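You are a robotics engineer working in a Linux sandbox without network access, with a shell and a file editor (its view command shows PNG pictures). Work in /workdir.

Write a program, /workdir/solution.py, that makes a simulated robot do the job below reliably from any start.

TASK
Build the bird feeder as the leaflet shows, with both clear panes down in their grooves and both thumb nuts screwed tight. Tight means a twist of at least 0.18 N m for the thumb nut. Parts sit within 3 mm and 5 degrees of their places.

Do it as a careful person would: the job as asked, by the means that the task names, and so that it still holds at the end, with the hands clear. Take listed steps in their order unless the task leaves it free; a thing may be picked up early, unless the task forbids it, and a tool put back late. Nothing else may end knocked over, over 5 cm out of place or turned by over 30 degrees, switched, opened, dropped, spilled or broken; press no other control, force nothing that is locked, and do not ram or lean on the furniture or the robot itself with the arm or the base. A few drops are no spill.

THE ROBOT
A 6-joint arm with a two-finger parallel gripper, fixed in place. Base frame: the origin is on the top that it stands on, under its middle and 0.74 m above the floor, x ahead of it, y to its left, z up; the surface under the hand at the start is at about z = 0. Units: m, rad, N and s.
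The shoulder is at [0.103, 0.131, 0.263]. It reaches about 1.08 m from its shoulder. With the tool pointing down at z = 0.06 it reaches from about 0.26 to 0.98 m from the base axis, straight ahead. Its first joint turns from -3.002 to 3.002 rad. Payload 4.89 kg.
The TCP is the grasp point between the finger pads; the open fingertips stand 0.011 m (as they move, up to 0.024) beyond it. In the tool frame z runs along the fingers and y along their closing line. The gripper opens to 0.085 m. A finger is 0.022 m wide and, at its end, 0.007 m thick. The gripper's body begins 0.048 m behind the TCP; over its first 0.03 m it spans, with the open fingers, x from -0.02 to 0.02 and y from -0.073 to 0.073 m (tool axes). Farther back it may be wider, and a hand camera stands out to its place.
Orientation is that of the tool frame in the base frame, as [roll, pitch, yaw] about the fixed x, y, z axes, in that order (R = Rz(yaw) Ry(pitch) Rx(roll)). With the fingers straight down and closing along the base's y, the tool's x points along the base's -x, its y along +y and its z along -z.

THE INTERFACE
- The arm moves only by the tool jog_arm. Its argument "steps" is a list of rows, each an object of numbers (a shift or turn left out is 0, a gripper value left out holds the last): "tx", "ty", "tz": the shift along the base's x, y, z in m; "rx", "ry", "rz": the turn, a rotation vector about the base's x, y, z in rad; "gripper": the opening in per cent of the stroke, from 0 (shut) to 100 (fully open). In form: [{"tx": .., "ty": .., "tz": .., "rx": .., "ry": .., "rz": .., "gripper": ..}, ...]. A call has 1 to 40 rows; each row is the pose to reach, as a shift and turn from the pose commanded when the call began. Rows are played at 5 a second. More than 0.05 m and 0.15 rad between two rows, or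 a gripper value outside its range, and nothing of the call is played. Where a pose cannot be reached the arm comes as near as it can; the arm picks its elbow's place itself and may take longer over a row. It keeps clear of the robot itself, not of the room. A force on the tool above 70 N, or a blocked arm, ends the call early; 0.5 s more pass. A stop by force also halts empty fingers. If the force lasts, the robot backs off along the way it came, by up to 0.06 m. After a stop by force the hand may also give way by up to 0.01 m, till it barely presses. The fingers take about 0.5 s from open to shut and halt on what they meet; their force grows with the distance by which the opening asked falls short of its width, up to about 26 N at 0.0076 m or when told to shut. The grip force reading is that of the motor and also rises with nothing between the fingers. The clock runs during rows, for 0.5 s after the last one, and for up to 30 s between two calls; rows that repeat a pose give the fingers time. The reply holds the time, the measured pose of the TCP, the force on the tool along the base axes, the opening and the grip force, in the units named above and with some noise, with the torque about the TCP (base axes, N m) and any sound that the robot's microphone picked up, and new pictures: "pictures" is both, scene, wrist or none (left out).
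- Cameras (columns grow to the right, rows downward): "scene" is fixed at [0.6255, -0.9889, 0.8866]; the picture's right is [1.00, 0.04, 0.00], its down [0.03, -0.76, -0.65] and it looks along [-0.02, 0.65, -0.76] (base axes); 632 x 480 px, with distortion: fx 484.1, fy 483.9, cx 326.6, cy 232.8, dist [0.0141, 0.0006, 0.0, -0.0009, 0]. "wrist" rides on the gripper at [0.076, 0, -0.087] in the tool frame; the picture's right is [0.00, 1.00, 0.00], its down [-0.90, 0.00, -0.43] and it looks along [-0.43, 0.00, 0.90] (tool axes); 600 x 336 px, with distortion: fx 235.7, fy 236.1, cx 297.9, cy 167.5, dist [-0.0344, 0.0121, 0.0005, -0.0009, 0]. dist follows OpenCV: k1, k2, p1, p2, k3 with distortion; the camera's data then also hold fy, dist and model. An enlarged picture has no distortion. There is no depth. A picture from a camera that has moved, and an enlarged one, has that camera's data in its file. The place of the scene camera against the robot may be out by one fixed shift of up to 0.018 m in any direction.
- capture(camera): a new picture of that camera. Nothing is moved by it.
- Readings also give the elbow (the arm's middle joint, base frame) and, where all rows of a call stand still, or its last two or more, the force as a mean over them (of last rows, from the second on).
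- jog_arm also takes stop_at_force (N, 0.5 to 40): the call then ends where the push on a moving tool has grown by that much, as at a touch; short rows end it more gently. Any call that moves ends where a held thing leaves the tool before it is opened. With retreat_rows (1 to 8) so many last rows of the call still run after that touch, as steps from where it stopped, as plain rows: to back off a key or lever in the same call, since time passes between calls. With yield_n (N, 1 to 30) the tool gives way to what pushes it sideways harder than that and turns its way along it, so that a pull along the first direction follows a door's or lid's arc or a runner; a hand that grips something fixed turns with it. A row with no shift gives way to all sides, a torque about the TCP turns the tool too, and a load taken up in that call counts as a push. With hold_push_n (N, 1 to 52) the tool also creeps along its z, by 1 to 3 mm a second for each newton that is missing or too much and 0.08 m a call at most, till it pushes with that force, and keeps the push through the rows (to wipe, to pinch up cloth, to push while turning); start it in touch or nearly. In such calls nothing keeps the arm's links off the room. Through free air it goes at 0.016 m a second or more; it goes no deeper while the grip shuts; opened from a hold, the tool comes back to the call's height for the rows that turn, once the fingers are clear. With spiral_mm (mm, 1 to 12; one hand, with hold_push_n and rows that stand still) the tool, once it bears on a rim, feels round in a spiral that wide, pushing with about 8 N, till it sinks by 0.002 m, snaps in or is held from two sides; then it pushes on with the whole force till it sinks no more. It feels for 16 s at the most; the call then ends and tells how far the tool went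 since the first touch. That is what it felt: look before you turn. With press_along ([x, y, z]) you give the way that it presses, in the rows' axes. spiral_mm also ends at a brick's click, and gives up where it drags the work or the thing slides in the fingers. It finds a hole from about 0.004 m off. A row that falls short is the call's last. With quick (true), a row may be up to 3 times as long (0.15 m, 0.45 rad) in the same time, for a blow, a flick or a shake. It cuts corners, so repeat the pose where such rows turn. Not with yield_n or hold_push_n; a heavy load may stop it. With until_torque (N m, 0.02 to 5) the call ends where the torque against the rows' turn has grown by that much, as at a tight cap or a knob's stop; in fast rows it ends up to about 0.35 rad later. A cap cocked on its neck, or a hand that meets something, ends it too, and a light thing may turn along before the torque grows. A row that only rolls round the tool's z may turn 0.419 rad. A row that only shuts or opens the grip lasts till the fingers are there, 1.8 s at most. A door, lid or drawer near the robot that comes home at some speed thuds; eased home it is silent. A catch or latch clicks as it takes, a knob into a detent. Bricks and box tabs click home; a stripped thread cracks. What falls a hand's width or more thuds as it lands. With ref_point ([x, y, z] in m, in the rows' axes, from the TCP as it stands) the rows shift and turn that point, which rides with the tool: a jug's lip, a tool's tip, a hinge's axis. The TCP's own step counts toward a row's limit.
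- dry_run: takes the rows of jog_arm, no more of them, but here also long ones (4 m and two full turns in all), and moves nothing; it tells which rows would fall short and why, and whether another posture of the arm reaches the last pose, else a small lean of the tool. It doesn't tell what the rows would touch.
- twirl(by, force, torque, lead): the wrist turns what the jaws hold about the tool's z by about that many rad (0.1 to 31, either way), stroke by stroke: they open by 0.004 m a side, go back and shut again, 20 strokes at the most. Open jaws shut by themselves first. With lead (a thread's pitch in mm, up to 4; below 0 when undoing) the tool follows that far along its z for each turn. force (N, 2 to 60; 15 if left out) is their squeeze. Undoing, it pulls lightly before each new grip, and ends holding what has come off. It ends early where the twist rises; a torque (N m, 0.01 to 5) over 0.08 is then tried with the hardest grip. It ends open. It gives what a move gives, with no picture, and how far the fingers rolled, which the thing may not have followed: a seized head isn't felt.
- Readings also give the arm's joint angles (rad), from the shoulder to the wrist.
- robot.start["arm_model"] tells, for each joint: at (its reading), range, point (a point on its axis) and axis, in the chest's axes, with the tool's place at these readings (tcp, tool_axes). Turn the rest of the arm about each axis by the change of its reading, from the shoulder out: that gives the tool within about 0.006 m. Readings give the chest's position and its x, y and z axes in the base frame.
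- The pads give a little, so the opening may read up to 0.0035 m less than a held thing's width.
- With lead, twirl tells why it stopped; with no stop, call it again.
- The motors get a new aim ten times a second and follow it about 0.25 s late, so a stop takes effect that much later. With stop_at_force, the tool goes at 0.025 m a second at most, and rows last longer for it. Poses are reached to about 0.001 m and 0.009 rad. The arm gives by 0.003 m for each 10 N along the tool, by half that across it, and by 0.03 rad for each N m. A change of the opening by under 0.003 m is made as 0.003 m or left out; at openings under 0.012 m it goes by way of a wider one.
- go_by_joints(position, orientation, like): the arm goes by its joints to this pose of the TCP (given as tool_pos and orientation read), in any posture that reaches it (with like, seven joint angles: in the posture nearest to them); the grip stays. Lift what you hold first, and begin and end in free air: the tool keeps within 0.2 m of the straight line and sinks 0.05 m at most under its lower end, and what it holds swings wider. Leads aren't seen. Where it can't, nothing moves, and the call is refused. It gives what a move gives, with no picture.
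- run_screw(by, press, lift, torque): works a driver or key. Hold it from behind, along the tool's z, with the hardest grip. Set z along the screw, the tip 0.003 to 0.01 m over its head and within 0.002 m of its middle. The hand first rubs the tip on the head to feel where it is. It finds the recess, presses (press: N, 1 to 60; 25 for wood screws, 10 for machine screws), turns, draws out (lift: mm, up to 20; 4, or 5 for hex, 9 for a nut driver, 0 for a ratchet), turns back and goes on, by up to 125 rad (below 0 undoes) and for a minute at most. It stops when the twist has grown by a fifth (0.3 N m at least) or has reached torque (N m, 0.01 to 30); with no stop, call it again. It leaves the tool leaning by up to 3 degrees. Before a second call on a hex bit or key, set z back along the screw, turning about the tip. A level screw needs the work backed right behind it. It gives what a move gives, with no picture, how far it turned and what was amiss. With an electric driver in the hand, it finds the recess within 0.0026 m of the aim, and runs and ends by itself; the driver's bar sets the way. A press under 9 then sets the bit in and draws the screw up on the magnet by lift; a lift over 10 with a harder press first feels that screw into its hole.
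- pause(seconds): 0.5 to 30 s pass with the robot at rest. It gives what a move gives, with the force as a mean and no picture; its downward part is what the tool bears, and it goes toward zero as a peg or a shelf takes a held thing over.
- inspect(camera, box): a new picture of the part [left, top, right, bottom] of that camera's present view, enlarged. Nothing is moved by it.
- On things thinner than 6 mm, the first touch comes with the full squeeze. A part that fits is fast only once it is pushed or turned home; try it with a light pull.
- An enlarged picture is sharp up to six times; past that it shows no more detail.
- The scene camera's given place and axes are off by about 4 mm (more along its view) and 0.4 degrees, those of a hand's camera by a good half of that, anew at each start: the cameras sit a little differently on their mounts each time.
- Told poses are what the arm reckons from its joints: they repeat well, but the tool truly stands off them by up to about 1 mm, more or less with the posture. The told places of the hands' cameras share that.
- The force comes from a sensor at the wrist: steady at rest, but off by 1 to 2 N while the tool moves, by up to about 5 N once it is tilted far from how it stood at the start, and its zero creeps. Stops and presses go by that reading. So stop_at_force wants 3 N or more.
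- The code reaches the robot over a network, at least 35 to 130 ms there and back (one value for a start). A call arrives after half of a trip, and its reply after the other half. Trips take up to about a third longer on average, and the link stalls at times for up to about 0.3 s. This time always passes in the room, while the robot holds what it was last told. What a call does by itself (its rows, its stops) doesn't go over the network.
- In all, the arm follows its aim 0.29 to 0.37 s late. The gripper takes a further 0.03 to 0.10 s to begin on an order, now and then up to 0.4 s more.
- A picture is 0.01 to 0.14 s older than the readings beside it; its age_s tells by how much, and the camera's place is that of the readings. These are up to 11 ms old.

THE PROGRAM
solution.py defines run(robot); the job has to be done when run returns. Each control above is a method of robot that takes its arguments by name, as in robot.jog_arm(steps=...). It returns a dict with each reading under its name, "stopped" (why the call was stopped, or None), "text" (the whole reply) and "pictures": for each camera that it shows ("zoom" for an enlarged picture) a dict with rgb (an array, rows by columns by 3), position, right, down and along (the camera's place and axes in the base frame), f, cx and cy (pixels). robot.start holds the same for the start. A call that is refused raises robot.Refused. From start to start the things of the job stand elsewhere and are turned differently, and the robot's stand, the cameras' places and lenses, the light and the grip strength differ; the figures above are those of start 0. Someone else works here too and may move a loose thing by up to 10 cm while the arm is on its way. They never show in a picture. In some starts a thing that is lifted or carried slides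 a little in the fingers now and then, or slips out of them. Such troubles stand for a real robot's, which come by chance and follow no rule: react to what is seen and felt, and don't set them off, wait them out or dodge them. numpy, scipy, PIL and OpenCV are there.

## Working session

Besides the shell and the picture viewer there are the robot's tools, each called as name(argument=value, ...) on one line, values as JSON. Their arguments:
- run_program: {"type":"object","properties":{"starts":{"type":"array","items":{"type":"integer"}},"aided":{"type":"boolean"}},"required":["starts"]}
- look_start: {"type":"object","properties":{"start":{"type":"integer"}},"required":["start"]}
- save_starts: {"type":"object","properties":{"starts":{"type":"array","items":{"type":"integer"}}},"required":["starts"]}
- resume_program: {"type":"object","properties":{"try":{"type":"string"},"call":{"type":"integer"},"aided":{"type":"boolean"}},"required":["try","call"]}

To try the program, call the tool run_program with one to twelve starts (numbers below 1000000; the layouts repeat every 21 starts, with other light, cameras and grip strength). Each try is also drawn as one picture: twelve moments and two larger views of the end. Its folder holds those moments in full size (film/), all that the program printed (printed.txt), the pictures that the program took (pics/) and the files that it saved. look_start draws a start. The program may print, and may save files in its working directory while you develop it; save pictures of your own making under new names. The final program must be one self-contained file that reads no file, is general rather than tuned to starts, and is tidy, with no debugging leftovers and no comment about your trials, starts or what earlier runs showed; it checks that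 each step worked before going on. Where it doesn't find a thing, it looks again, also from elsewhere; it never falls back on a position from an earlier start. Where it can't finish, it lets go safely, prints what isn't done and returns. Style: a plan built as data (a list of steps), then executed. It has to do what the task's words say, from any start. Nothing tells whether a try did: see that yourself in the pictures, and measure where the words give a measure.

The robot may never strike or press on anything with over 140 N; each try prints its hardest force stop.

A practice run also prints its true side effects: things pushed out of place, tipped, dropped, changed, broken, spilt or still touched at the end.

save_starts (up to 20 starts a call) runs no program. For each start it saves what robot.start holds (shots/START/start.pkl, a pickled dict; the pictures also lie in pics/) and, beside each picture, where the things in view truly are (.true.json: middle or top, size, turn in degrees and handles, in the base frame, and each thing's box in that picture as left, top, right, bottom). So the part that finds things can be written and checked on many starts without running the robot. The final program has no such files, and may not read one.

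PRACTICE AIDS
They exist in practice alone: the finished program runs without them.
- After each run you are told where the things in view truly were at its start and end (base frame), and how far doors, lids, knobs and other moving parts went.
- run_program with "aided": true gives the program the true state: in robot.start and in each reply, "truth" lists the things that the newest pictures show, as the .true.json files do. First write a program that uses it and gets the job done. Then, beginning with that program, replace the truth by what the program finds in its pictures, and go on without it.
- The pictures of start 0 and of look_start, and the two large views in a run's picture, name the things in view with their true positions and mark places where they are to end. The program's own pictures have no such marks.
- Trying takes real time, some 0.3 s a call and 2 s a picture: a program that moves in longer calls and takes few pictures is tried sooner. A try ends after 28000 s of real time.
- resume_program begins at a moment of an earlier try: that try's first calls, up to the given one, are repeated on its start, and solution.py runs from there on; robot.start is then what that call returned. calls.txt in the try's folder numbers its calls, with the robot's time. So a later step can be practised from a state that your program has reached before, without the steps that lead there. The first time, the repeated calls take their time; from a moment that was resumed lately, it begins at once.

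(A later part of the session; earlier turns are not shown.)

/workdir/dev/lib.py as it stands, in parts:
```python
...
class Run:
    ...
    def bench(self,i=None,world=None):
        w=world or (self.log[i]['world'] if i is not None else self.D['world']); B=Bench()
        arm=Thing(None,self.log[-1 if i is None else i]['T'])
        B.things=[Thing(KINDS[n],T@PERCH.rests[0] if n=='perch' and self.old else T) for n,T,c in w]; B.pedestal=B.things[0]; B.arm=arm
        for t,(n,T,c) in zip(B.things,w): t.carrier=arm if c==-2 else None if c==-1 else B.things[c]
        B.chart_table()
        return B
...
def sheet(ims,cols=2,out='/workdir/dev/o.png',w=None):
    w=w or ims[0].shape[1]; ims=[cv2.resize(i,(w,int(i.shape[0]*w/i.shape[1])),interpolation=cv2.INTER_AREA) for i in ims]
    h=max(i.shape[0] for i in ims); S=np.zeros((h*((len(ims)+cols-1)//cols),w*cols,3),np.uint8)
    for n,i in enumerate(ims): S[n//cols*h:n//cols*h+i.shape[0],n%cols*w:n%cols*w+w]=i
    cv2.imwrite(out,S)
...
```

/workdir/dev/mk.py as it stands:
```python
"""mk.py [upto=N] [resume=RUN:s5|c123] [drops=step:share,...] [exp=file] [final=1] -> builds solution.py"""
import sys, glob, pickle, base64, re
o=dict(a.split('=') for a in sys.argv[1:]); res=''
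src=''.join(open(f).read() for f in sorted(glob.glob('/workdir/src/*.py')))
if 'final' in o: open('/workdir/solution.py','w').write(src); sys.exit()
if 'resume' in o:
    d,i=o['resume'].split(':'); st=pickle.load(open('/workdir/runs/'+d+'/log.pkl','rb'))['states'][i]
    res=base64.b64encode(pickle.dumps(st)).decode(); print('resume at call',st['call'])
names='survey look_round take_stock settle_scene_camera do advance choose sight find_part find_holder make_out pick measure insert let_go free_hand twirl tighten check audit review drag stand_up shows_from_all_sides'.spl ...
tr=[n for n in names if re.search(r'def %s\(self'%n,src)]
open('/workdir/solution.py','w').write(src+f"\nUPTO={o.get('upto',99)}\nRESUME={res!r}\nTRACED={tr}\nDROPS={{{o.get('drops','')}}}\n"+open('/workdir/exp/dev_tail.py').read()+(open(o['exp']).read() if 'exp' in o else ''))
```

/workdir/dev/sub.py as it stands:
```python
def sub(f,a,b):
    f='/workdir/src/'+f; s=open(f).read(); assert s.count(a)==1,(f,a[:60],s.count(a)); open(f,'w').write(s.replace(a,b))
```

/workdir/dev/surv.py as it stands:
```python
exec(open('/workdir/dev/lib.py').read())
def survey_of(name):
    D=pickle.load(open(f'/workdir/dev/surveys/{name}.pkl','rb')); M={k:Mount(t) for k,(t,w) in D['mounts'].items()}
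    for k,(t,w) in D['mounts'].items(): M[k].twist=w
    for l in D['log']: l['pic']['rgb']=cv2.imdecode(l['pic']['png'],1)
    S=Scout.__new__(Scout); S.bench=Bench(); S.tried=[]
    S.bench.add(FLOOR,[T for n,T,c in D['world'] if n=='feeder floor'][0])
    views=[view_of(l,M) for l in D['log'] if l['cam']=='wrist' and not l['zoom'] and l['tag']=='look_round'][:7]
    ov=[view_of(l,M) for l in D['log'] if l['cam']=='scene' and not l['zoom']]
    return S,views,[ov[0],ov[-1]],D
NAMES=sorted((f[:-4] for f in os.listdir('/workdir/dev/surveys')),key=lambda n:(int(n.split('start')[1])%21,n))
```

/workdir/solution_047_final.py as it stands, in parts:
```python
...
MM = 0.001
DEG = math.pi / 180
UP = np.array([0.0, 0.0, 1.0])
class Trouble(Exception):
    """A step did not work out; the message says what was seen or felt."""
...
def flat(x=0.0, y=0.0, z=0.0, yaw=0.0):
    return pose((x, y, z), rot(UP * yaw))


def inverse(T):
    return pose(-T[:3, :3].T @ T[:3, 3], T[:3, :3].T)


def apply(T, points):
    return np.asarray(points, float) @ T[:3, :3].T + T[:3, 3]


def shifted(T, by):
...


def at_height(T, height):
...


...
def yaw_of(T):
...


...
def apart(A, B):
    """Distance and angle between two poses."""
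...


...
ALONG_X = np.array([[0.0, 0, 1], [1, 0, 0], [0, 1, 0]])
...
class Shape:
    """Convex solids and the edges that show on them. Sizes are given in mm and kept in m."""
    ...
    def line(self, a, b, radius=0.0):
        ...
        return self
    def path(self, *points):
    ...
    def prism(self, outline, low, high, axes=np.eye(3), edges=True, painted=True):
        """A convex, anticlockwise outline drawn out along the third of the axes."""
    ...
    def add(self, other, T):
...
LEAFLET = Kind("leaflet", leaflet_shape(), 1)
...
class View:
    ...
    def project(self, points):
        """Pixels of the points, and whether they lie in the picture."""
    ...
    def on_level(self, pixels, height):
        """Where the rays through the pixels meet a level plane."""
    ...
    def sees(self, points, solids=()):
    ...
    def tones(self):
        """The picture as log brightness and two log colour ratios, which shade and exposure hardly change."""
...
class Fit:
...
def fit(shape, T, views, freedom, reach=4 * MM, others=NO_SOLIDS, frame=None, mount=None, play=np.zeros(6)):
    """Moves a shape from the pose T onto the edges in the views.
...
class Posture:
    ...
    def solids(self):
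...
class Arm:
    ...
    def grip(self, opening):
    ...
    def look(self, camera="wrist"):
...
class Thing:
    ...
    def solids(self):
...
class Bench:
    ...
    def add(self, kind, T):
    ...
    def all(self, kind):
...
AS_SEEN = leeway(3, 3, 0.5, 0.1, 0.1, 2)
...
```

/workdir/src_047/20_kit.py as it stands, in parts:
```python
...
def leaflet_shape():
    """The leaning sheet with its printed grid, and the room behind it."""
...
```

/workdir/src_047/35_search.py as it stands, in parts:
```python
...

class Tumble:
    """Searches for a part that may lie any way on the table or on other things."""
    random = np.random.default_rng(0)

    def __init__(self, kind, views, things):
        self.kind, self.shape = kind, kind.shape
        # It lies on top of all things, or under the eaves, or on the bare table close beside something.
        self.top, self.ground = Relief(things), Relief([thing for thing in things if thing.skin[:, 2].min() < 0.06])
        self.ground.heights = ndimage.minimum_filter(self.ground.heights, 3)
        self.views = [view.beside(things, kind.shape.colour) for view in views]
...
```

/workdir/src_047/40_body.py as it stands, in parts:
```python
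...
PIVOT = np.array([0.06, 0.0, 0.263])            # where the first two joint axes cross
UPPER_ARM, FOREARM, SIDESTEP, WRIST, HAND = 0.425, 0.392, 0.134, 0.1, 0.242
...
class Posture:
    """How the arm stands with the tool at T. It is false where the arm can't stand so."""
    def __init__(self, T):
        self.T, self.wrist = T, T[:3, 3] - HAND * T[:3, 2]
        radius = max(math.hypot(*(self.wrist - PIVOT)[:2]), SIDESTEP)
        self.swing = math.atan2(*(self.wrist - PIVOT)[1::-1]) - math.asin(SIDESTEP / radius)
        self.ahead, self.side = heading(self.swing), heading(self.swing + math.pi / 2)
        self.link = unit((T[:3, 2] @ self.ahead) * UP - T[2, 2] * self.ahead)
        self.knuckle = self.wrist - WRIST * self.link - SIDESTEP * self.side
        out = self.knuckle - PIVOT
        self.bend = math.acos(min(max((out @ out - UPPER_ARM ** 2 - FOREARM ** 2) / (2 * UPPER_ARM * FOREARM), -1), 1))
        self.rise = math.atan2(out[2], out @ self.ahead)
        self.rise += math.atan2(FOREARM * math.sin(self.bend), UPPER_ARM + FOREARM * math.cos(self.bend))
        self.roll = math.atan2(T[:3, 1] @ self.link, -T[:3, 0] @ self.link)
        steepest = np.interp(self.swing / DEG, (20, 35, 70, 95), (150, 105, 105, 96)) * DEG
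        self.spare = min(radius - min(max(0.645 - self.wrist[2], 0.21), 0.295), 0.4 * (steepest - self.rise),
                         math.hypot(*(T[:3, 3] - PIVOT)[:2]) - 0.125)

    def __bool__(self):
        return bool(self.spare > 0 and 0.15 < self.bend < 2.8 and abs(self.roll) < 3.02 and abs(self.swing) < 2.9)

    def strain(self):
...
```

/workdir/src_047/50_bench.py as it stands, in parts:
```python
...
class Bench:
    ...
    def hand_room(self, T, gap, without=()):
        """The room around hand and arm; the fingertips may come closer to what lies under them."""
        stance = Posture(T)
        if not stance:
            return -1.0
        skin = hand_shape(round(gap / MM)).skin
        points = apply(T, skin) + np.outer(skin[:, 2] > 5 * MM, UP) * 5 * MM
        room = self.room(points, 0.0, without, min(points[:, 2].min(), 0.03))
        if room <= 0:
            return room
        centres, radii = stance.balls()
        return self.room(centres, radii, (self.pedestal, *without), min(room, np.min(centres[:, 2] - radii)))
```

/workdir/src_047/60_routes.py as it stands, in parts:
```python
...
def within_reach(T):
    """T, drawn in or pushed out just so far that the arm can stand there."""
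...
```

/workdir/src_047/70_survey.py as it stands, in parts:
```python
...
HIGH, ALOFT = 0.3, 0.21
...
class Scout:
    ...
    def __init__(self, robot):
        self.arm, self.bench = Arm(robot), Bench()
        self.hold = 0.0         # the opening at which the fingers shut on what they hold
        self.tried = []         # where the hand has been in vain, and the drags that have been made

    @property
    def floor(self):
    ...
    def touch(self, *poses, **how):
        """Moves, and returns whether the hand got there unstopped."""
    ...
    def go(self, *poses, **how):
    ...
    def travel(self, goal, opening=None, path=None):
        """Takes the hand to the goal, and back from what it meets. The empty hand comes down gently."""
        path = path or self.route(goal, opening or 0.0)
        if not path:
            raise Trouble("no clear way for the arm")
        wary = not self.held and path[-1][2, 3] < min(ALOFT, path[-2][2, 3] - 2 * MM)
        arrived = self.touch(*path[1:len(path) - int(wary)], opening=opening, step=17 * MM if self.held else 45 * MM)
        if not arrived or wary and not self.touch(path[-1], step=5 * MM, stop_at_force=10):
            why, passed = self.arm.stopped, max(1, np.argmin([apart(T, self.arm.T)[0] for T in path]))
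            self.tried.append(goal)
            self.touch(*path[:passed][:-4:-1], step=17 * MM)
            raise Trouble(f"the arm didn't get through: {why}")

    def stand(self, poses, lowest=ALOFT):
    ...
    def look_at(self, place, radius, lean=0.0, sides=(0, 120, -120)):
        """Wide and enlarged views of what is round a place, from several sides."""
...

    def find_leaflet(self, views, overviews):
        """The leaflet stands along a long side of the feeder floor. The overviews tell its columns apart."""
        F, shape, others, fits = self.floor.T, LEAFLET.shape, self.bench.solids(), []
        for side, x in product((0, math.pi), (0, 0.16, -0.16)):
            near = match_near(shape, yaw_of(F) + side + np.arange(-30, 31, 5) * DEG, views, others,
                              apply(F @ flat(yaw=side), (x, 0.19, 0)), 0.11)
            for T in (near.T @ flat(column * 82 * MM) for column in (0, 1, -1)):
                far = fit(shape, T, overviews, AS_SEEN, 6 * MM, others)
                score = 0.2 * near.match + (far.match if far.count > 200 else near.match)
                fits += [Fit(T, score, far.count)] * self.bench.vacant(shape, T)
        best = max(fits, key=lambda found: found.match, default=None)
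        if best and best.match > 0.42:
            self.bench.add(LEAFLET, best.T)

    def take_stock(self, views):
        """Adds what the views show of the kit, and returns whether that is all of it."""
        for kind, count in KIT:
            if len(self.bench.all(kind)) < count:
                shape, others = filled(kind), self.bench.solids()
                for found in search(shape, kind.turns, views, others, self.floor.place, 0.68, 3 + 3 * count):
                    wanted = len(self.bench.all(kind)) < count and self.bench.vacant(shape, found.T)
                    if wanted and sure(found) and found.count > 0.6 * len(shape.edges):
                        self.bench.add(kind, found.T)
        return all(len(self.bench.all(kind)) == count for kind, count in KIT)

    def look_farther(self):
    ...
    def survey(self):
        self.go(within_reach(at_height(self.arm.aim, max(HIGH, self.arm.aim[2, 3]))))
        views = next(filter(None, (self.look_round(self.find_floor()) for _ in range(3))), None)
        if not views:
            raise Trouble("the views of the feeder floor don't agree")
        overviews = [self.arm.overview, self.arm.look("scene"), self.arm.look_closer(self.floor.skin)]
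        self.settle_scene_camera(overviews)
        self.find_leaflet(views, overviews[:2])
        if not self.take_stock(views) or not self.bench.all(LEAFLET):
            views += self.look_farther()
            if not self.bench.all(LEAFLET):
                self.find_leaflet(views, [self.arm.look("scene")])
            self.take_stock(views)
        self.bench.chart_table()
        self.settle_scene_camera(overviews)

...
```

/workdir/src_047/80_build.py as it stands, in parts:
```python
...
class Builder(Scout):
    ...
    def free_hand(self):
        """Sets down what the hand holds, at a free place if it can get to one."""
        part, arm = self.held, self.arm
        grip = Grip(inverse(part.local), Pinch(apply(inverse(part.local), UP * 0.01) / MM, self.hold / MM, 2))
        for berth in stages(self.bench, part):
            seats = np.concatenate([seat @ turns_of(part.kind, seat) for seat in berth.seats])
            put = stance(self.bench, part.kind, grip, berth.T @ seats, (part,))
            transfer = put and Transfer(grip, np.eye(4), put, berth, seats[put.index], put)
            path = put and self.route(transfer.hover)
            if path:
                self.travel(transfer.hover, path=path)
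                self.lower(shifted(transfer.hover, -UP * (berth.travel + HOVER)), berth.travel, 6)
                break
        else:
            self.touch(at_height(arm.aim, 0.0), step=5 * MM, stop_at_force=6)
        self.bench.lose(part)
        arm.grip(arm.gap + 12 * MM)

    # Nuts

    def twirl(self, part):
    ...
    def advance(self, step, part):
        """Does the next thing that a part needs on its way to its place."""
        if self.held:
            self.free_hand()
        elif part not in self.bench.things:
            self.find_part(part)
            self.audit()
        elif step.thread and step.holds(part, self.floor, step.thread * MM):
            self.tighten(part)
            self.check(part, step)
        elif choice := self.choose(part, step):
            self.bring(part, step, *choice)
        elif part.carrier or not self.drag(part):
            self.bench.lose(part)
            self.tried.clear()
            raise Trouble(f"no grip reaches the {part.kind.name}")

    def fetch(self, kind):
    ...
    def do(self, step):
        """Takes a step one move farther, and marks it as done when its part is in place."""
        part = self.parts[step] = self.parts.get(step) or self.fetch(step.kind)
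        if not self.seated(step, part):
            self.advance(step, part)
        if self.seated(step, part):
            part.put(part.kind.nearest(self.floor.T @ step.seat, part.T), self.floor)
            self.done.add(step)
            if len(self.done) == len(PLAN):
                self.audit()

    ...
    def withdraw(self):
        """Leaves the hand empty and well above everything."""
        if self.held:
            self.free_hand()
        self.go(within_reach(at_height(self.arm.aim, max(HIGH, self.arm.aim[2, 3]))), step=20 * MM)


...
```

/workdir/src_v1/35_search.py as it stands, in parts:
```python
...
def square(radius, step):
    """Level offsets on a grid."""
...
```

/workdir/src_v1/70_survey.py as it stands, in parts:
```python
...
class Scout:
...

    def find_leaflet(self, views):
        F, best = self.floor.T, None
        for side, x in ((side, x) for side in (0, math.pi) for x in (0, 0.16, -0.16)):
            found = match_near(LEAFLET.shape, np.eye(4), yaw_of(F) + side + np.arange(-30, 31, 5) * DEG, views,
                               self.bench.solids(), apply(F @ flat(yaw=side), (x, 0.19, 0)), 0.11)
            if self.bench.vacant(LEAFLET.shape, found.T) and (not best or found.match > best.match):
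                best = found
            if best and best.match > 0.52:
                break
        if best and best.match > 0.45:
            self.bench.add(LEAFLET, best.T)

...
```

```bash
cd /workdir; cat > dev/t65.py <<'E'
exec(open('/workdir/dev/surv.py').read())
rise=np.array([0,math.sin(30*DEG),math.cos(30*DEG)])
u,v=np.meshgrid(np.arange(-253,254,2.),np.arange(347,-41,-2.))
G=(u[...,None]*[1,0,0]+v[...,None]*rise)*MM
ims=[];last=-1
for name in NAMES:
    k=int(name.split('start')[1])%21
    if k==last: continue
    last=k; S,views,ov,D=survey_of(name); T=[T for n,T,c in D['world'] if n=='leaflet'][0]
    p=ov[1].project(apply(T,G.reshape(-1,3)))[0].reshape(*u.shape,2).astype(np.float32)
    ims.append(cv2.remap(ov[1].rgb[:,:,::-1],p[...,0],p[...,1],cv2.INTER_LINEAR))
sheet(ims,5)
E
python3 dev/t65.py
```

```text
(no output)
```

View /workdir/dev/o.png

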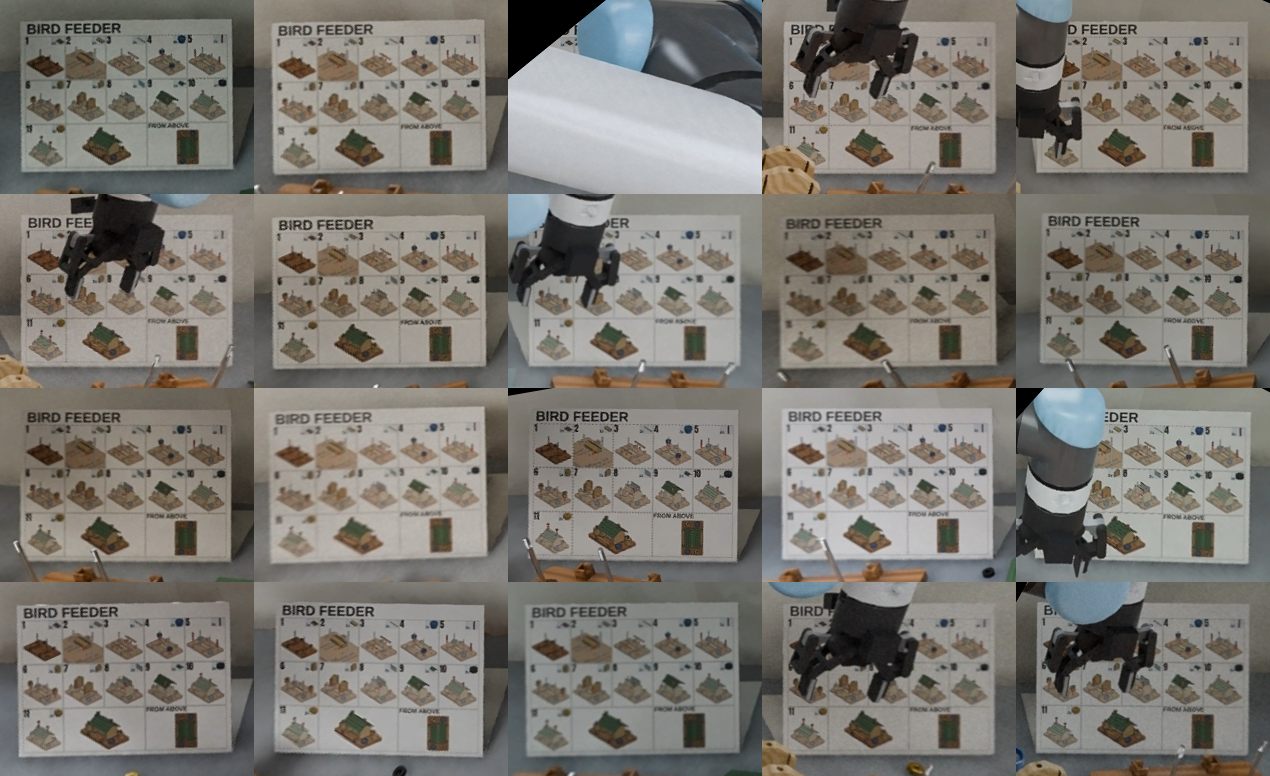

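```bash
cd /workdir; grep -n "hand_room\|Posture(" src/*.py | grep -v "^src/40"; grep -n "LEAFLET" src/*.py; cat > dev/t66.py <<'E'
exec(open('/workdir/dev/surv.py').read())
rise=np.array([0,math.sin(30*DEG),math.cos(30*DEG)])
u,v=np.meshgrid(np.arange(-209,210,2.),np.arange(303,4,-2.))
G=(u[...,None]*[1,0,0]+v[...,None]*rise)*MM
ims=[]
for name in NAMES:
    k=int(name.split('start')[1])%21
    if k not in (0,1,6,9,10,12,13,15,16): continue
    S,views,ov,D=survey_of(name); T=[T for n,T,c in D['world'] if n=='leaflet'][0]
    T=fit(LEAFLET.shape,T,ov[1:],AS_SEEN,6*MM).T
    P=apply(T,G.reshape(-1,3))
    if ov[1].sees(P[::50],S.bench.solids()).mean()<.97: continue
    p=ov[1].project(P)[0].reshape(*u.shape,2).astype(np.float32)
    im=cv2.remap(ov[1].tones()[...,0].copy(),p[...,0],p[...,1],cv2.INTER_LINEAR); im=im-np.percentile(im,85); ims.append(im/im.std())
M=np.median(ims,0); print(len(ims),M.shape)
C=cv2.resize(M,(21,15),interpolation=cv2.INTER_AREA); C=np.clip(np.rint(-C/-C.min()*9.4),0,9).astype(int)
print('\n'.join(''.join(map(str,r)) for r in C))
E
python3 dev/t66.py
```

```text
src/45_arm.py:77:        return View(picture, self.mounts[camera], np.eye(4), np.concatenate([screens, Posture(self.T).solids()]))
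src/50_bench.py:155:    def hand_room(self, T, gap, without=()):
src/50_bench.py:157:        stance = Posture(T)
src/60_routes.py:11:    out *= 1 if Posture(T).spare <= 0 else -1
src/60_routes.py:12:    return next((U for U in (shifted(T, out * far) for far in np.arange(0, 0.25, 0.005)) if Posture(U)), T)
src/60_routes.py:22:        stance, out = Posture(T), T[:3, 3] - PIVOT
src/60_routes.py:63:        rolls = [Posture(T).roll for T in [A] + poses]
src/60_routes.py:64:        tight = min(bench.hand_room(T, gap, without) for T in (A, B))
src/60_routes.py:65:        return abs(np.diff(rolls)).max() < 1 and all(bench.hand_room(T, gap, without) > min(1 * MM, tight - 1 * MM)
src/60_routes.py:66:                                                     and Posture(T) for T in poses)
src/65_grips.py:94:    postures = {i: Posture(tools[i]) for i in np.flatnonzero(effort < np.inf)}
src/65_grips.py:103:            near = bench.hand_room(T, gap, without)
src/65_grips.py:107:                    room = room > 2 * MM and min(room, bench.hand_room(shifted(T, way * back), gap, without))
src/67_shifts.py:30:        return all(bench.hand_room(shifted(H, step), 0.0, (part,)) > 2 * MM for step in steps)
src/67_shifts.py:40:        for H in sorted(filter(Posture, hands), key=lambda H: Posture(H).strain()):
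src/70_survey.py:75:            path = self.bench.hand_room(T, STROKE) > 20 * MM and self.route(T, STROKE, lowest)
src/70_survey.py:94:            if self.stand(sorted(poses, key=lambda T: not Posture(T))):
src/70_survey.py:102:        here = Posture(self.arm.T).swing
src/80_build.py:138:        if best.match < 0.3 or self.bench.hand_room(goal, arm.gap, (part,)) < -1 * MM:
src/20_kit.py:165:LEAFLET = Kind("leaflet", leaflet_shape(), 1)
src/50_bench.py:119:                for leaflet in self.all(LEAFLET) for side in (90, 180, 270, 0) for doubt in (-9, 0, 9)]
src/50_bench.py:131:        if any(apply(inverse(leaflet.T), T[:3, 3])[1] > 0.15 for leaflet in self.all(LEAFLET)):
src/70_survey.py:146:        F, shape, others, fits = self.floor.T, LEAFLET.shape, self.bench.solids(), []
src/70_survey.py:156:            self.bench.add(LEAFLET, best.T)
src/70_survey.py:199:        if not self.take_stock(views) or not self.bench.all(LEAFLET):
src/70_survey.py:201:            if not self.bench.all(LEAFLET):
src/70_survey.py:237:            if not thing.carrier and thing.kind is not LEAFLET and thing.skin[:, 2].max() > 20 * MM:
39 (150, 210)
344333333300000000111
221221223101200241111
111221111001101121111
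144125521231123112311
289634542443135413441
114233332121102111221
200320023001200221033
121002310131036101310
144314521332134214431
013201320132113311331
200210010000121221000
000100176200000496000
023000578510000496000
033200147730000496000
002100002100000242111
```

```bash
cd /workdir; sed -n 14,22p src/20_kit.py; sed -n 158,170p src/20_kit.py; grep -n "^def square" -A6 src/00_head.py; grep -n "^def thinned" -A4 src/00_head.py;  grep -n "^def straight" -A6 src/00_head.py; sed -n 20,45p src/67_shifts.py
```

```text
        for j in (1, -1):
            for x, y, top in (((60.3, 82), (72.8, 78.3), 41.7), ((60.3, 82), (91.5, 97.6), 41.7),
                              ((76, 82), (78.3, 91.5), 41.7), ((60.3, 76), (78.3, 91.5), 30)):
                s.box(np.multiply(x, k), np.multiply(y, j), (18, top), painted=False)
    return s


def leaflet_shape():
    """The leaning sheet with its printed grid, and the room behind it."""
            (Pinch((0, 0, 66), 3, 10), Pinch((45, 0, 62), 3, 10), Pinch((53, 0, 38), 3, 10),
             Pinch((0, 0, 38), 76, 1.2, UP), Pinch((30, 0, 38), 76, 1.2, UP)), (UPRIGHT, LYING, ON_ITS_SIDE), True, 2)
ROOF = Kind("roof", roof_shape(), 2, (Pinch((0, 0, 52), 28, 5), Pinch((35, 0, 52), 28, 5)))
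WASHER = Kind("washer", ROUND["washer"], 0, along_z(22, 5, 6.5), (UPRIGHT, LYING), True)
NUT = Kind("thumb nut", ROUND["nut"], 0, along_z(27, 5, 11, 8), (UPRIGHT, LYING, UPSIDE_DOWN))

FLOOR = Kind("feeder floor", floor_shape())
LEAFLET = Kind("leaflet", leaflet_shape(), 1)
PEG_BLOCK = Kind("peg block", peg_block_shape(), holds=tuple((PEG, flat(x * MM, 0, 5 * MM)) for x in (24, -24)))
PERCH_RACK = Kind("perch rack", perch_rack_shape(),
                  holds=tuple((PERCH, flat(0, y * MM, 14 * MM) @ PERCH.rests[0]) for y in (22, -22)))
STAND = Kind("gable stand", stand_shape(), 1, holds=tuple(
    (kind, flat(0, y * MM, 6 * MM)) for kind, y in ((GABLE, -72), (GABLE, -15), (PANE, 35), (PANE, 75))))
119:def square(radius, step):
120-    """Level offsets on a grid."""
121-    ticks = np.arange(-math.ceil(radius / step), math.ceil(radius / step) + 1) * step
122-    return np.stack([*np.meshgrid(ticks, ticks, indexing="ij"), np.zeros((len(ticks),) * 2)], -1)
123-
124-
125-def leeway(x, y, z, roll, pitch, yaw):
115:def thinned(rows, most):
116-    return np.asarray(rows)[np.linspace(0, len(rows) - 1, min(most, len(rows))).astype(int)]
117-
118-
119-def square(radius, step):
101:def straight(A, B, step=0.045, turn=0.135):
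102-    """Poses from A (left out) to B, at most so far apart."""
103-    distance, angle = apart(A, B)
104-    count = max(1, math.ceil(max(distance / step, angle / turn)))
105-    return [between(A, B, (i + 1) / count) for i in range(count)]
106-
107-
    top = skin[skin[:, 2] > skin[:, 2].max() - 2 * MM].mean(0) - UP * dip

    def spare(shift):
        return min(room[relief.cells(skin + shift)].min(), bench.inland(part.place + shift) + 20 * MM)

    def worth(shift):
        awkward = max(abs(math.hypot(*(part.place + shift - PIVOT)[:2]) - 0.58) - 0.22, 0)
        return min(spare(shift), 0.08) - awkward - 0.1 * np.linalg.norm(shift)

    def free(H, steps):
        return all(bench.hand_room(shifted(H, step), 0.0, (part,)) > 2 * MM for step in steps)

    shifts = [heading(angle * DEG) * far * MM for angle in range(0, 360, 15) for far in (15, 30, 50, 80, 120)]
    shifts = [shift for shift in shifts if worth(shift) > worth(still) and untried(toward(part.place, shift))
              and min(spare(shift * share) for share in np.linspace(0.1, 1, 10)) >= min(spare(still), 8 * MM)]
    shifts = [shift + unit(shift) * play for shift in sorted(shifts, key=worth, reverse=True)]
    for short, lean, side in product((0, 7 * MM, 7 * MM + dip), (0, 15, 30, 38, 45, 52, 60), (1, -1)):
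        hands = [hand(still, facing * DEG, side * lean * DEG) for facing in range(0, 360, 8)]
        corner = (11 * MM * np.sign(side * lean), 0, tip_of(0))
        hands = [shifted(H, top - short * unit(H[:3, 2] * [1, 1, 0]) - apply(H, corner)) for H in hands]
        for H in sorted(filter(Posture, hands), key=lambda H: Posture(H).strain()):
            if free(H, np.outer((0, 0.03, 0.07), -H[:3, 2])):
                for shift in shifts:
                    if free(H, [*np.linspace(shift, shift / 5, 5), shift + UP * 0.04]):
                        yield H, shift
                        break
```

```bash
cd /workdir; cat > /tmp/e.py <<'E'
exec(open('/workdir/dev/sub.py').read())
sub('20_kit.py','''def leaflet_shape():
    """The leaning sheet with its printed grid, and the room behind it."""
    s = Shape(spacing=10)
    rise = np.array([0, math.sin(30 * DEG), math.cos(30 * DEG)])
    s.prism([(0.5, 0), (190, 0), (154, 266)], -213, 213, ALONG_X, edges=False, painted=False)
    lines = [((-213, v), (213, v)) for v in (0, 7, 96, 186, 274, 307)]
    lines += [((u, 0), (u, 307)) for u in (-213, 213)] + [((u, 7), (u, 274)) for u in (-205, -123, 41, 205)]
    lines += [((u, 96), (u, 274)) for u in (-41, 123)]
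    for ends in lines:
        s.line(*[(u, 0, 0) + rise * v for u, v in ends])
    return s
''','''def leaflet_shape():
    """The leaning sheet and the room behind it."""
    s = Shape(spacing=10).prism([(0, 0), (190, 0), (154, 266)], -213, 213, ALONG_X, edges=False, painted=False)
    return s.line((-213, 0, 0), (213, 0, 0))


def leaflet_print():
    """The middle of each 20 mm square of the sheet, row by row from the top, and how dark it is."""
    rows = """344333333300000000111 221221223101200241111 111221111001101121111 144125521231123112311
              289634542443135413441 114233332121102111221 200320023001200221033 121002310131036101310
              144314521332134214431 013201320132113311331 200210010000121221000 000100176200000496000
              023000578510000496000 033200147730000496000 002100002100000242111""".split()
    return np.array([((20 * j - 200) * MM, (147 - 10 * i) * MM, (254.6 - 17.3 * i) * MM, int(dark))
                     for i, row in enumerate(rows) for j, dark in enumerate(row)])
''')
sub('35_search.py','''class Tumble:
''','''def match_print(squares, yaws, views, place, radius):
    """The pose around a place at which a printed pattern of light and dark squares agrees best with the views."""
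    lights = []
    for view in views:
        light = cv2.GaussianBlur(view.tones()[..., 0], (0, 0), 7 * MM * view.focal[0] / math.dist(view.eye, place))
        pixels = np.stack(np.meshgrid(*(np.linspace(2, size - 3, 60) for size in view.size)), -1)
        clear = view.sees(view.on_level(pixels, 0)).reshape(60, 60).astype(np.uint8)
        lights.append((light, cv2.resize(cv2.erode(clear, None), tuple(view.size)) > 0))

    def trial(yaw, places, squares):
        points, total, count = apply(flat(yaw=yaw), squares[:, :3]) + places[:, None], 0.0, 0
        for view, (light, clear) in zip(views, lights):
            cells = view.cells(points)
            seen = clear[cells] & np.all([(0 < at) & (at < size - 1) for at, size in zip(cells, light.shape)], 0)
            number = np.maximum(seen.sum(1), 1)
            shown, dark = (seen * (values - (seen * values).sum(1)[:, None] / number[:, None])
                           for values in (light[cells], squares[:, 3]))
            total -= number * (shown * dark).sum(1) / np.sqrt((shown ** 2).sum(1) * (dark ** 2).sum(1) + 1)
            count += number
        best = total.argmax()
        return Fit(flat(*places[best], yaw), total[best] / count[best], count[best])

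    step, pitch = 18 * MM, yaws[1] - yaws[0]
    for some in (squares[::2], squares, squares):
        places = place + square(radius, step).reshape(-1, 3)
        found = max((trial(yaw, places, some) for yaw in yaws), key=lambda found: found.match * found.count)
        place, yaws = found.T[:3, 3], yaw_of(found.T) + pitch * np.linspace(-1, 1, 7)
        radius, step, pitch = 1.3 * step, step / 3, pitch / 3
    return found


class Tumble:
''')
s=open('/workdir/src/70_survey.py').read()
a=s.index('    def find_leaflet'); b=s.index('    def take_stock')
s=s[:a]+'''    def find_leaflet(self, views):
        """The leaflet stands along a long side of the feeder floor."""
        sides = [self.floor.T @ flat(yaw=side) for side in (0, math.pi)]
        fits = [match_print(leaflet_print(), yaw_of(T) + np.arange(-30, 31, 6) * DEG, views, apply(T, (0, 0.2, 0)), 0.2)
                for T in sides]
        best = max(fits, key=lambda found: found.match * found.count)
        if best.match > 0.4 and best.count > 150:
            self.bench.add(LEAFLET, best.T)
        return best

'''+s[b:]
open('/workdir/src/70_survey.py','w').write(s)
E
python3 /tmp/e.py; cat > dev/t64.py <<'E'
exec(open('/workdir/dev/surv.py').read())
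for name in NAMES[int(sys.argv[1])::int(sys.argv[2])]:
    S,views,ov,D=survey_of(name); F=S.floor.T; t=time.process_time()
    fits=[match_print(leaflet_print(), yaw_of(T) + np.arange(-30, 31, 6) * DEG, views+ov, apply(T, (0, 0.2, 0)), 0.2) for T in (F,F@flat(yaw=math.pi))]
    b,r=sorted(fits,key=lambda f:-f.match*f.count); L=inverse(F)@b.T
    print('%02d'%(int(name.split('start')[1])%21),name.replace('_start',' '),'%.2f n%d | %.2f n%d'%(b.match,b.count,r.match,r.count),np.rint(L[:2,3]*1000).astype(int),'%.1f'%(yaw_of(L)/DEG),'%.0fs'%(time.process_time()-t),flush=True)
E
OMP_NUM_THREADS=1 python3 dev/t64.py 0 15
```

```text
00 021 21 0.93 n948 | 0.20 n2006 [-15 159] 8.0 2s
02 041 86 0.22 n1978 | 0.94 n448 [ 48 -70] 176.0 2s
05 025 47 0.95 n903 | 0.21 n1923 [ 59 170] -13.3 3s
08 029 71 0.94 n887 | 0.22 n1933 [-115  173] -7.3 3s
11 029 74 0.94 n956 | 0.20 n1972 [  8 160] -7.3 3s
13 042 97 0.91 n919 | 0.23 n1904 [ 64 154] -7.3 3s
17 019 17 0.95 n955 | 0.21 n1900 [ 35 152] 2.7 2s
```

```bash
cd /workdir; cat > /tmp/e.py <<'E'
exec(open('/workdir/dev/sub.py').read())
s=open('/workdir/src/35_search.py').read()
a=s.index('def match_print'); b=s.index('class Tumble:')
s=s[:a]+'''def match_print(squares, yaws, views, place, radius):
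    """The fit around a place at which a print of light and dark squares correlates best with the views."""
    maps = []
    for view in views:
        light = cv2.GaussianBlur(view.tones()[..., 0], (0, 0), 7 * MM * view.focal[0] / math.dist(view.eye, place))
        pixels = np.stack(np.meshgrid(*(np.linspace(2, size - 3, 100) for size in view.size)), -1)
        clear = np.pad(view.sees(view.on_level(pixels, 0)).reshape(100, 100)[1:-1, 1:-1], 1)
        maps.append((light, cv2.resize(clear.astype(np.float32), tuple(view.size)) > 0.99))

    def trial(yaw, places, squares):
        points, total, count = apply(flat(yaw=yaw), squares[:, :3]) + places[:, None], 0.0, 0
        for view, (light, clear) in zip(views, maps):
            cells = view.cells(points)
            seen = clear[cells]
            number = np.maximum(seen.sum(1), 1)
            shown, dark = (seen * (values - (seen * values).sum(1)[:, None] / number[:, None])
                           for values in (light[cells], squares[:, 3]))
            total -= number * (shown * dark).sum(1) / np.sqrt((shown ** 2).sum(1) * (dark ** 2).sum(1) + 1)
            count += number
        best = np.argmax((total / count) ** 3 * count)
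        return Fit(flat(*places[best], yaw), total[best] / count[best], count[best])

    step, pitch = 18 * MM, yaws[1] - yaws[0]
    for some in (squares[::2], squares, squares):
        places = place + square(radius, step).reshape(-1, 3)
        found = max((trial(yaw, places, some) for yaw in yaws), key=lambda found: found.match ** 3 * found.count)
        place, yaws = found.T[:3, 3], yaw_of(found.T) + pitch * np.linspace(-1, 1, 7)
        radius, step, pitch = 1.3 * step, step / 3, pitch / 3
    return found


'''+s[b:]
open('/workdir/src/35_search.py','w').write(s)
s=open('/workdir/src/70_survey.py').read()
a=s.index('    def find_leaflet'); b=s.index('    def take_stock')
s=s[:a]+'''    def find_leaflet(self, views):
        """Adds the leaflet, which stands along a long side of the feeder floor. Returns whether the views show it."""
        for side in (self.floor.T, self.floor.T @ flat(yaw=math.pi)):
            yaws = yaw_of(side) + np.arange(-30, 31, 6) * DEG
            found = match_print(leaflet_print(), yaws, views, apply(side, (0, 0.2, 0)), 0.2)
            if found.match > 0.55 and found.count > 120:
                self.bench.add(LEAFLET, found.T)
                return True
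        return False

'''+s[b:]
open('/workdir/src/70_survey.py','w').write(s)
sub('70_survey.py','''        self.find_leaflet(views, overviews[:2])
        if not self.take_stock(views) or not self.bench.all(LEAFLET):
            views += self.look_farther()
            if not self.bench.all(LEAFLET):
                self.find_leaflet(views, [self.arm.look("scene")])
            self.take_stock(views)
''','''        if not self.find_leaflet(views + overviews[:2]):
            self.find_leaflet(self.look_at(self.floor.place, 0.3, 30 * DEG)[::2] + [self.arm.look("scene")])
        if not self.take_stock(views):
            self.take_stock(views + self.look_farther())
''')
E
python3 /tmp/e.py; sed -i 's/-f.match\*f.count/-f.match**3*f.count/' dev/t64.py
(OMP_NUM_THREADS=1 python3 dev/t64.py 0 2 > dev/a0.txt & OMP_NUM_THREADS=1 python3 dev/t64.py 1 2 > dev/a1.txt; wait); sort dev/a0.txt dev/a1.txt | python3 -c "
import sys,re,collections
G=collections.defaultdict(list)
for l in sys.stdin:
    v=[float(x) for x in re.findall(r'-?\d+\.?\d*',l)]; G[int(v[0])].append(v[3:])
import numpy as np
for k,g in G.items():
    g=np.array(g); print(k,len(g),'min r %.2f min n %d | rival max r %.2f n %d'%(g[:,0].min(),g[:,1].min(),g[:,2].max(),g[g[:,2].argmax(),3]),np.median(g[:,4:7],0),np.ptp(g[:,4:7],axis=0).round(1))
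"
```

```text
0 5 min r 0.93 min n 896 | rival max r 0.36 n 762 [-15. 159.   8.] [2.  1.  0.7]
1 7 min r 0.95 min n 864 | rival max r 0.28 n 1358 [  5.  142.    5.3] [2.  1.  0.6]
2 5 min r 0.93 min n 280 | rival max r 0.28 n 843 [  8.  216.   -2.7] [2.  2.  1.3]
3 5 min r 0.94 min n 690 | rival max r 0.27 n 2001 [ -2.  165.    1.3] [3.  1.  0.7]
4 6 min r 0.93 min n 800 | rival max r 0.28 n 1206 [ 12.5 190.    4. ] [2.  3.  0.7]
5 5 min r 0.95 min n 839 | rival max r 0.30 n 1212 [ 61.  171.  -12.7] [2.  1.  0.7]
6 4 min r 0.93 min n 698 | rival max r 0.35 n 711 [-12.5 196.5 -19.3] [2.  3.  0.7]
7 6 min r 0.93 min n 849 | rival max r 0.24 n 1715 [ 20. 140.   2.] [1.  1.  0.7]
8 5 min r 0.93 min n 863 | rival max r 0.31 n 1136 [-115.   173.    -7.3] [2. 1. 0.]
9 5 min r 0.88 min n 881 | rival max r 0.31 n 1195 [-70.  191.  -16.7] [1. 2. 0.]
10 4 min r 0.93 min n 790 | rival max r 0.24 n 1132 [-60.  166.    9.3] [2.  3.  0.6]
11 6 min r 0.93 min n 953 | rival max r 0.29 n 686 [  8.  162.   -6.7] [3.  3.  0.6]
12 5 min r 0.93 min n 942 | rival max r 0.31 n 1014 [-33.  162.   10.7] [2. 1. 0.]
13 8 min r 0.91 min n 928 | rival max r 0.28 n 1985 [ 62.  155.   -7.3] [2.  3.  0.6]
14 6 min r 0.94 min n 488 | rival max r 0.26 n 1815 [ 14. 209.  -2.] [3.  1.  1.4]
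15 4 min r 0.94 min n 808 | rival max r 0.24 n 2058 [ 48. 202.  -2.] [0. 0. 0.]
16 4 min r 0.92 min n 868 | rival max r 0.24 n 1853 [-30.  163.    1.3] [2. 1. 0.]
17 5 min r 0.83 min n 526 | rival max r 0.24 n 1396 [ 35.  152.    2.7] [9.  5.  1.4]
18 4 min r 0.93 min n 667 | rival max r 0.26 n 1375 [ 15.   192.     2.35] [3.  2.  1.3]
19 4 min r 0.94 min n 768 | rival max r 0.27 n 1833 [-29.5  147.    -6.35] [2.  1.  0.7]
```

```bash
cd /workdir; cat > /tmp/e.py <<'E'
exec(open('/workdir/dev/sub.py').read())
sub('70_survey.py','found.match > 0.55 and found.count > 120','found.match > 0.6 and found.count > 120')
sub('40_body.py','''                         math.hypot(*(T[:3, 3] - PIVOT)[:2]) - 0.125)

    def __bool__(self):
        return bool(self.spare > 0 and 0.15 < self.bend < 2.8 and abs(self.roll) < 3.02 and abs(self.swing) < 2.9)
''','''                         math.hypot(*(T[:3, 3] - PIVOT)[:2]) - 0.125)       # to the robot's own body
        self.margin = min(self.spare, UPPER_ARM + FOREARM - 2.3 * MM - math.hypot(*out),
                          0.2 * min(2.8 - self.bend, 3.02 - abs(self.roll), 2.9 - abs(self.swing)))    # to any limit

    def __bool__(self):
        return bool(self.margin > 0)
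''')
sub('50_bench.py','''        """The room around hand and arm; the fingertips may come closer to what lies under them."""
        stance = Posture(T)
        if not stance:
''','''        """The room around hand and arm; the fingertips may come closer to what lies under them.

        A pose that was planned at the end of the arm's range may be trimmed a little past it.
        """
        stance = Posture(T)
        if stance.margin < -6 * MM:
''')
sub('60_routes.py','''        tight = min(bench.hand_room(T, gap, without) for T in (A, B))
        return abs(np.diff(rolls)).max() < 1 and all(bench.hand_room(T, gap, without) > min(1 * MM, tight - 1 * MM)
                                                     and Posture(T) for T in poses)
''','''        least = np.clip(min(bench.hand_room(T, gap, without) for T in (A, B)) - 1 * MM, -25 * MM, 1 * MM)
        return abs(np.diff(rolls)).max() < 1 and all(bench.hand_room(T, gap, without) > least for T in poses)
''')
sub('70_survey.py','''        self.tried = []         # where the hand has been in vain, and the drags that have been made
''','''        self.tried = []         # where the hand has been in vain, and the drags that have been made
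        self.caution = {}       # once the hand has met something on its way, it feels its way for the rest of the step
''')
sub('70_survey.py','''        arrived = self.touch(*path[1:len(path) - int(wary)], opening=opening, step=17 * MM if self.held else 45 * MM)
        if not arrived or wary and not self.touch(path[-1], step=5 * MM, stop_at_force=10):
            why, passed = self.arm.stopped, max(1, np.argmin([apart(T, self.arm.T)[0] for T in path]))
            self.tried.append(goal)
            self.touch(*path[:passed][:-4:-1], step=17 * MM)
            raise Trouble(f"the arm didn't get through: {why}")
''','''        arrived = self.touch(*path[1:len(path) - int(wary)], opening=opening, step=17 * MM if self.held else 45 * MM,
                             **self.caution)
        if not arrived or wary and not self.touch(path[-1], step=5 * MM, stop_at_force=10):
            why, passed = self.arm.stopped, max(1, np.argmin([apart(T, self.arm.T)[0] for T in path]))
            self.tried.append(goal)
            self.caution = {"stop_at_force": 15}
            self.touch(*path[:passed][:-4:-1], step=17 * MM, **self.caution)
            raise Trouble(f"the arm didn't get through: {why}")

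    def rise(self):
        """Takes the hand straight up, well above everything."""
        self.go(within_reach(at_height(self.arm.aim, max(HIGH, self.arm.aim[2, 3]))), stop_at_force=15)
''')
sub('70_survey.py','''        self.go(within_reach(at_height(self.arm.aim, max(HIGH, self.arm.aim[2, 3]))))
        views =''','''        self.rise()
        views =''')
sub('80_build.py','''        arm.grip(arm.gap + 12 * MM)

''','''        arm.grip(arm.gap + 12 * MM)
        self.go(shifted(arm.aim, UP * 0.05), stop_at_force=10)

''')
sub('80_build.py','''            self.tried.clear()
            raise''','''            self.tried.clear()
            self.rise()
            raise''')
sub('80_build.py','''            self.done.add(step)
''','''            self.done.add(step)
            self.caution = {}
''')
sub('80_build.py','''        self.go(within_reach(at_height(self.arm.aim, max(HIGH, self.arm.aim[2, 3]))), step=20 * MM)
''','''        self.rise()
''')
E
python3 /tmp/e.py; awk 'length>120{print FILENAME": "FNR}' src/*.py; cat exp/dev_tail.py | sed -n 1,200p
```

```text
# ======================================================================== development only
import pickle, time, sys, traceback, base64
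np.set_printoptions(precision=1, suppress=True, linewidth=200)
LOG, TRACE, CALLS, STATES = [], open('trace.txt', 'w'), [0], {}
KINDS = {k.name: k for k in list(globals().values()) if isinstance(k, Kind)}
def say(*a):
    print(*a, file=TRACE); TRACE.flush()
def brief(T):
    return '%s %s' % (T[:3, 3] * 1000, np.round(rotvec(T[:3, :3]) / DEG, 2).tolist())
SKIP = ('time', 'tool_pos', 'orientation', 'contact_force', 'wrist_torque', 'finger_gap', 'gripper_force', 'joint angles', 'elbow', 'chest position', 'chest axes', 'mean force')
class Rec:
    def __init__(self, robot): self.robot, self.start, self.b, self.tag, self.Refused, self.cpu, self.t = robot, robot.start, None, '', robot.Refused, time.process_time(), 0
    def __getattr__(self, name):
        def call(**kw):
            CALLS[0] += 1
            if time.process_time() - self.cpu > 8: say('   (cpu %.0f s)' % (time.process_time() - self.cpu))
            r = getattr(self.robot, name)(**kw)
            for c, p in (r.get('pictures') or {}).items():
                p = dict(p); rgb = p.pop('rgb'); p['png'] = cv2.imencode('.webp', np.ascontiguousarray(rgb), [cv2.IMWRITE_WEBP_QUALITY, 97])[1]
                LOG.append(dict(tag=self.tag, call=CALLS[0], cam=kw.get('camera'), zoom=c == 'zoom', pic=p, T=self.b.arm.T, gap=self.b.arm.gap, truth=r.get('truth'), world=world(self.b), lost=[(t.kind.name, t.T) for t in self.b.bench.lost], twist=self.b.arm.mounts['wrist'].twist))
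                say('   #%d pic %d %s %s' % (CALLS[0], len(LOG) - 1, kw.get('camera'), 'zoom' * (c == 'zoom')))
            if name == 'dry_run' and r.get('would fall short'): say('   #%d dry %s' % (CALLS[0], r['text'].replace('\n', ' ')[:200]))
            if 'tool_pos' in r and name != 'dry_run':
                opts = {k: v for k, v in kw.items() if k != 'steps'}; self.t = r['time']
                last = kw['steps'][-1] if 'steps' in kw else {}
                text = [x for x in r['text'].split('\n') if x.split(':')[0] not in SKIP and not x.startswith('joints allow')]
                text = ' | '.join(text).replace(": the force on the tool changed by as much as was asked; the commanded pose now lies on the row's line, as far along as the tool got", ' (touch)')
                say('   #%d %s n=%d %s d=%s t=%.0f at %s F=%s tq=%s gap=%.1f g=%.0f %s%s' % (CALLS[0], name, len(kw.get('steps', [])), ','.join('%s=%s' % (k[:6], v) for k, v in opts.items() if k != 'press_along'), np.array([last.get(k, 0) for k in ('tx', 'ty', 'tz')]) * 1000, r['time'], np.array(r['tool_pos']) * 1000, np.array(r['contact_force']), np.round(r['wrist_torque'], 2).tolist(), r['finger_gap'] * 1000, r['gripper_force'], 'STOP ' if r['stopped'] else '', text[:500]))
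            self.cpu = time.process_time()
            return r
        return call
def world(b, th=None):
    th = th or b.bench.things
    return [(t.kind.name, t.local.copy(), -2 if t.carrier is b.arm else th.index(t.carrier) if t.carrier else -1) for t in th]
def keep(b, key):
    th, a = b.bench.things + b.bench.lost, b.arm
    last = dict(tool_pos=a.T[:3, 3], orientation=Rotation.from_matrix(a.T[:3, :3]).as_euler('xyz'), finger_gap=a.gap, stopped=None, contact_force=a.force)
    STATES[key] = dict(call=CALLS[0], world=world(b, th), lost=len(b.bench.lost), aim=a.aim, last=last, pics=PICS, mounts={k: (m.told, m.twist.copy()) for k, m in a.mounts.items()}, table=b.bench.table, walls=b.bench.walls, hold=b.hold,
                       done={PLAN.index(s): th.index(b.parts[s]) for s in b.done}, parts={PLAN.index(s): th.index(p) for s, p in b.parts.items() if p in th}, tight=[th.index(p) for p in b.tight if p in th])
def restore(b, state):
    th = [Thing(KINDS[n], T) for n, T, c in state['world']]
    for t, (n, T, c) in zip(th, state['world']):
        t.carrier = b.arm if c == -2 else None if c == -1 else th[c]
    n = len(th) - state['lost']
    b.bench.things, b.bench.lost, b.bench.pedestal, b.hold = th[:n], th[n:], th[0], state['hold']
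    b.bench.chart_table()
    if 'walls' in state: b.bench.table, b.bench.walls = state['table'], state['walls']
    b.done, b.tight = {PLAN[s] for s in state['done']}, {th[p] for p in state['tight']}
    b.parts = {PLAN[s]: th[p] for s, p in state.get('parts', state['done']).items()}
    for k, (told, twist) in state['mounts'].items():
        b.arm.mounts[k].told, b.arm.mounts[k].twist = told, twist
    b.arm.overview.told = b.arm.mounts['scene'].told
    b.arm.aim, b.arm.moves = state['aim'], 8
class Upto(Exception): pass
def traced(cls, name):
    f = getattr(cls, name)
    def g(self, *a, **k):
        if name == 'do' and PLAN.index(a[0]) >= UPTO: raise Upto
        if name == 'do' and a[0] is not getattr(self, 'last_step', None): self.last_step = a[0]; say('STEP', PLAN.index(a[0]), a[0].kind.name, 'call', CALLS[0], 't=%.0f' % self.arm.robot.t); keep(self, 's%d' % PLAN.index(a[0]))
        if name == 'advance': keep(self, 'c%d' % CALLS[0])
        if name != 'do': say(' > %s %s' % (name, ' '.join(getattr(getattr(x, 'kind', x), 'name', '') for x in a)), 'c%d' % CALLS[0] if name == 'advance' else '')
        old, self.arm.robot.tag = self.arm.robot.tag, name
        try:
            r = f(self, *a, **k)
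        except Trouble as e:
            if not getattr(e, 'said', 0): say(' ! %s: %s' % (name, e)); e.said = 1
            raise
        finally:
            self.arm.robot.tag = old
        if name == 'check': p = a[0]; say(' < check', 'LOST' * (p not in self.bench.things), brief(inverse(p.kind.nearest(self.floor.T @ a[1].seat, p.T)) @ p.T))
        if name == 'choose' and r: t = r[0]; say(' < choose cost %.1f pinch %s lean %.0f open %.0f berth %s' % (t.cost, t.grip.pinch.point, 180 - tilt_of(t.take(a[0])) / DEG, t.pick.opening * 1000, t.berth.carrier.kind.name if t.berth.carrier else 'table'))
        if name == 'sight' and r: say(' < sight gone', r.kind.name)
        if name in ('find_part', 'find_holder'): say(' < found', brief(a[0].T), a[0].carrier.kind.name if a[0].carrier else '')
        if name == 'make_out': say(' < make_out m=%.2f c=%.2f n=%d %s' % (r.match, r.colour, r.count, brief(r.T)))
        return r
    setattr(cls, name, g)
for _n in TRACED:
    traced(Builder, _n)
_fit = fit
def fit(shape, T, *a, **k):
    r = _fit(shape, T, *a, **k)
    who = sys._getframe(1); who = who.f_back.f_code.co_name if who.f_code.co_name.startswith('<') else who.f_code.co_name
    if who not in ('match_near', 'fit', 'make_out'):
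        say('   fit[%s] %s m=%.2f n=%d moved %s' % (who, next((k.name for k in KINDS.values() if k.shape is shape), 'group'), r.match, r.count, brief(inverse(T) @ r.T)))
    return r
_sure = sure
def sure(f):
    if sys._getframe(1).f_code.co_name != 'take_stock': say('   sure? %.2f+%.2f at %s' % (f.match, f.colour, f.T[:3, 3] * 1000))
    return _sure(f)
if DROPS:
    _travel = Builder.travel
    def travel(self, goal, opening=None, path=None):
        step = next((i for i, s in enumerate(PLAN) if s not in self.done), None)
        if self.held and step in DROPS:
            share = DROPS.pop(step); path = path or self.route(goal)
            self.go(*path[1:max(2, int(len(path) * share))], step=17 * MM); say(' * dev drop'); self.arm.grip(self.hold + 0.03); self.mind_grip()
        _travel(self, goal, opening, path)
    Builder.travel = travel
def run(robot):
    global PICS
    rec = Rec(robot)
    if -1 in DROPS:
        rng = np.random.default_rng(int(robot.start['pictures']['scene']['rgb'].sum()))
        w = np.array([1.5, 1, 1, .5, .5, 1.2, 1.2, .3, .3, 1, 1, 1, 1, 2, .6, .6, .5, .5])
        for k in rng.choice(18, DROPS.pop(-1), False, w / w.sum()):
            DROPS[int(k)] = round(float(rng.uniform(0.1, 0.3) if rng.random() < 0.55 else rng.uniform(0.3, 0.85)), 2)
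        print('drops', dict(sorted(DROPS.items())))
    if RESUME:
        state = pickle.loads(base64.b64decode(RESUME)); CALLS[0] = state['call']
        pics = {c: dict(p, rgb=np.zeros(p['shape'], np.uint8)) for c, p in state['pics'].items()}
        rec.start = dict(rec.start if 'tool_pos' in rec.start else state['last'], pictures=pics)
    PICS = {c: dict({k: v for k, v in p.items() if k != 'rgb'}, shape=p['rgb'].shape) for c, p in rec.start['pictures'].items()}
    rec.b = b = Builder(rec)
    try:
        if RESUME: restore(b, state); b.survey = lambda: None
        if 'experiment' in globals(): experiment(b)
        else:
            try: b.build()
            except Upto: pass
            except Trouble as e:
                print('Stopped:', e); say('STOPPED', e); rec.tag = 'end'; b.arm.look(); b.arm.look('scene')
            keep(b, 'end'); b.withdraw()
        print('left', [i for i, s in enumerate(PLAN[:UPTO]) if s not in b.done], 't=%.0f' % rec.t); say('END')
    except Exception as e:
        traceback.print_exc(file=TRACE); print('FAILED', repr(e))
    finally:
        TRACE.flush()
        pickle.dump(dict(log=LOG, states=STATES, world=world(b), mounts={k: (m.told, m.twist) for k, m in b.arm.mounts.items()}), open('log.pkl', 'wb'))
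```

```bash
cd /workdir; python3 dev/mk.py resume=048_start113:s12 upto=14
```

```text
resume at call 317
```

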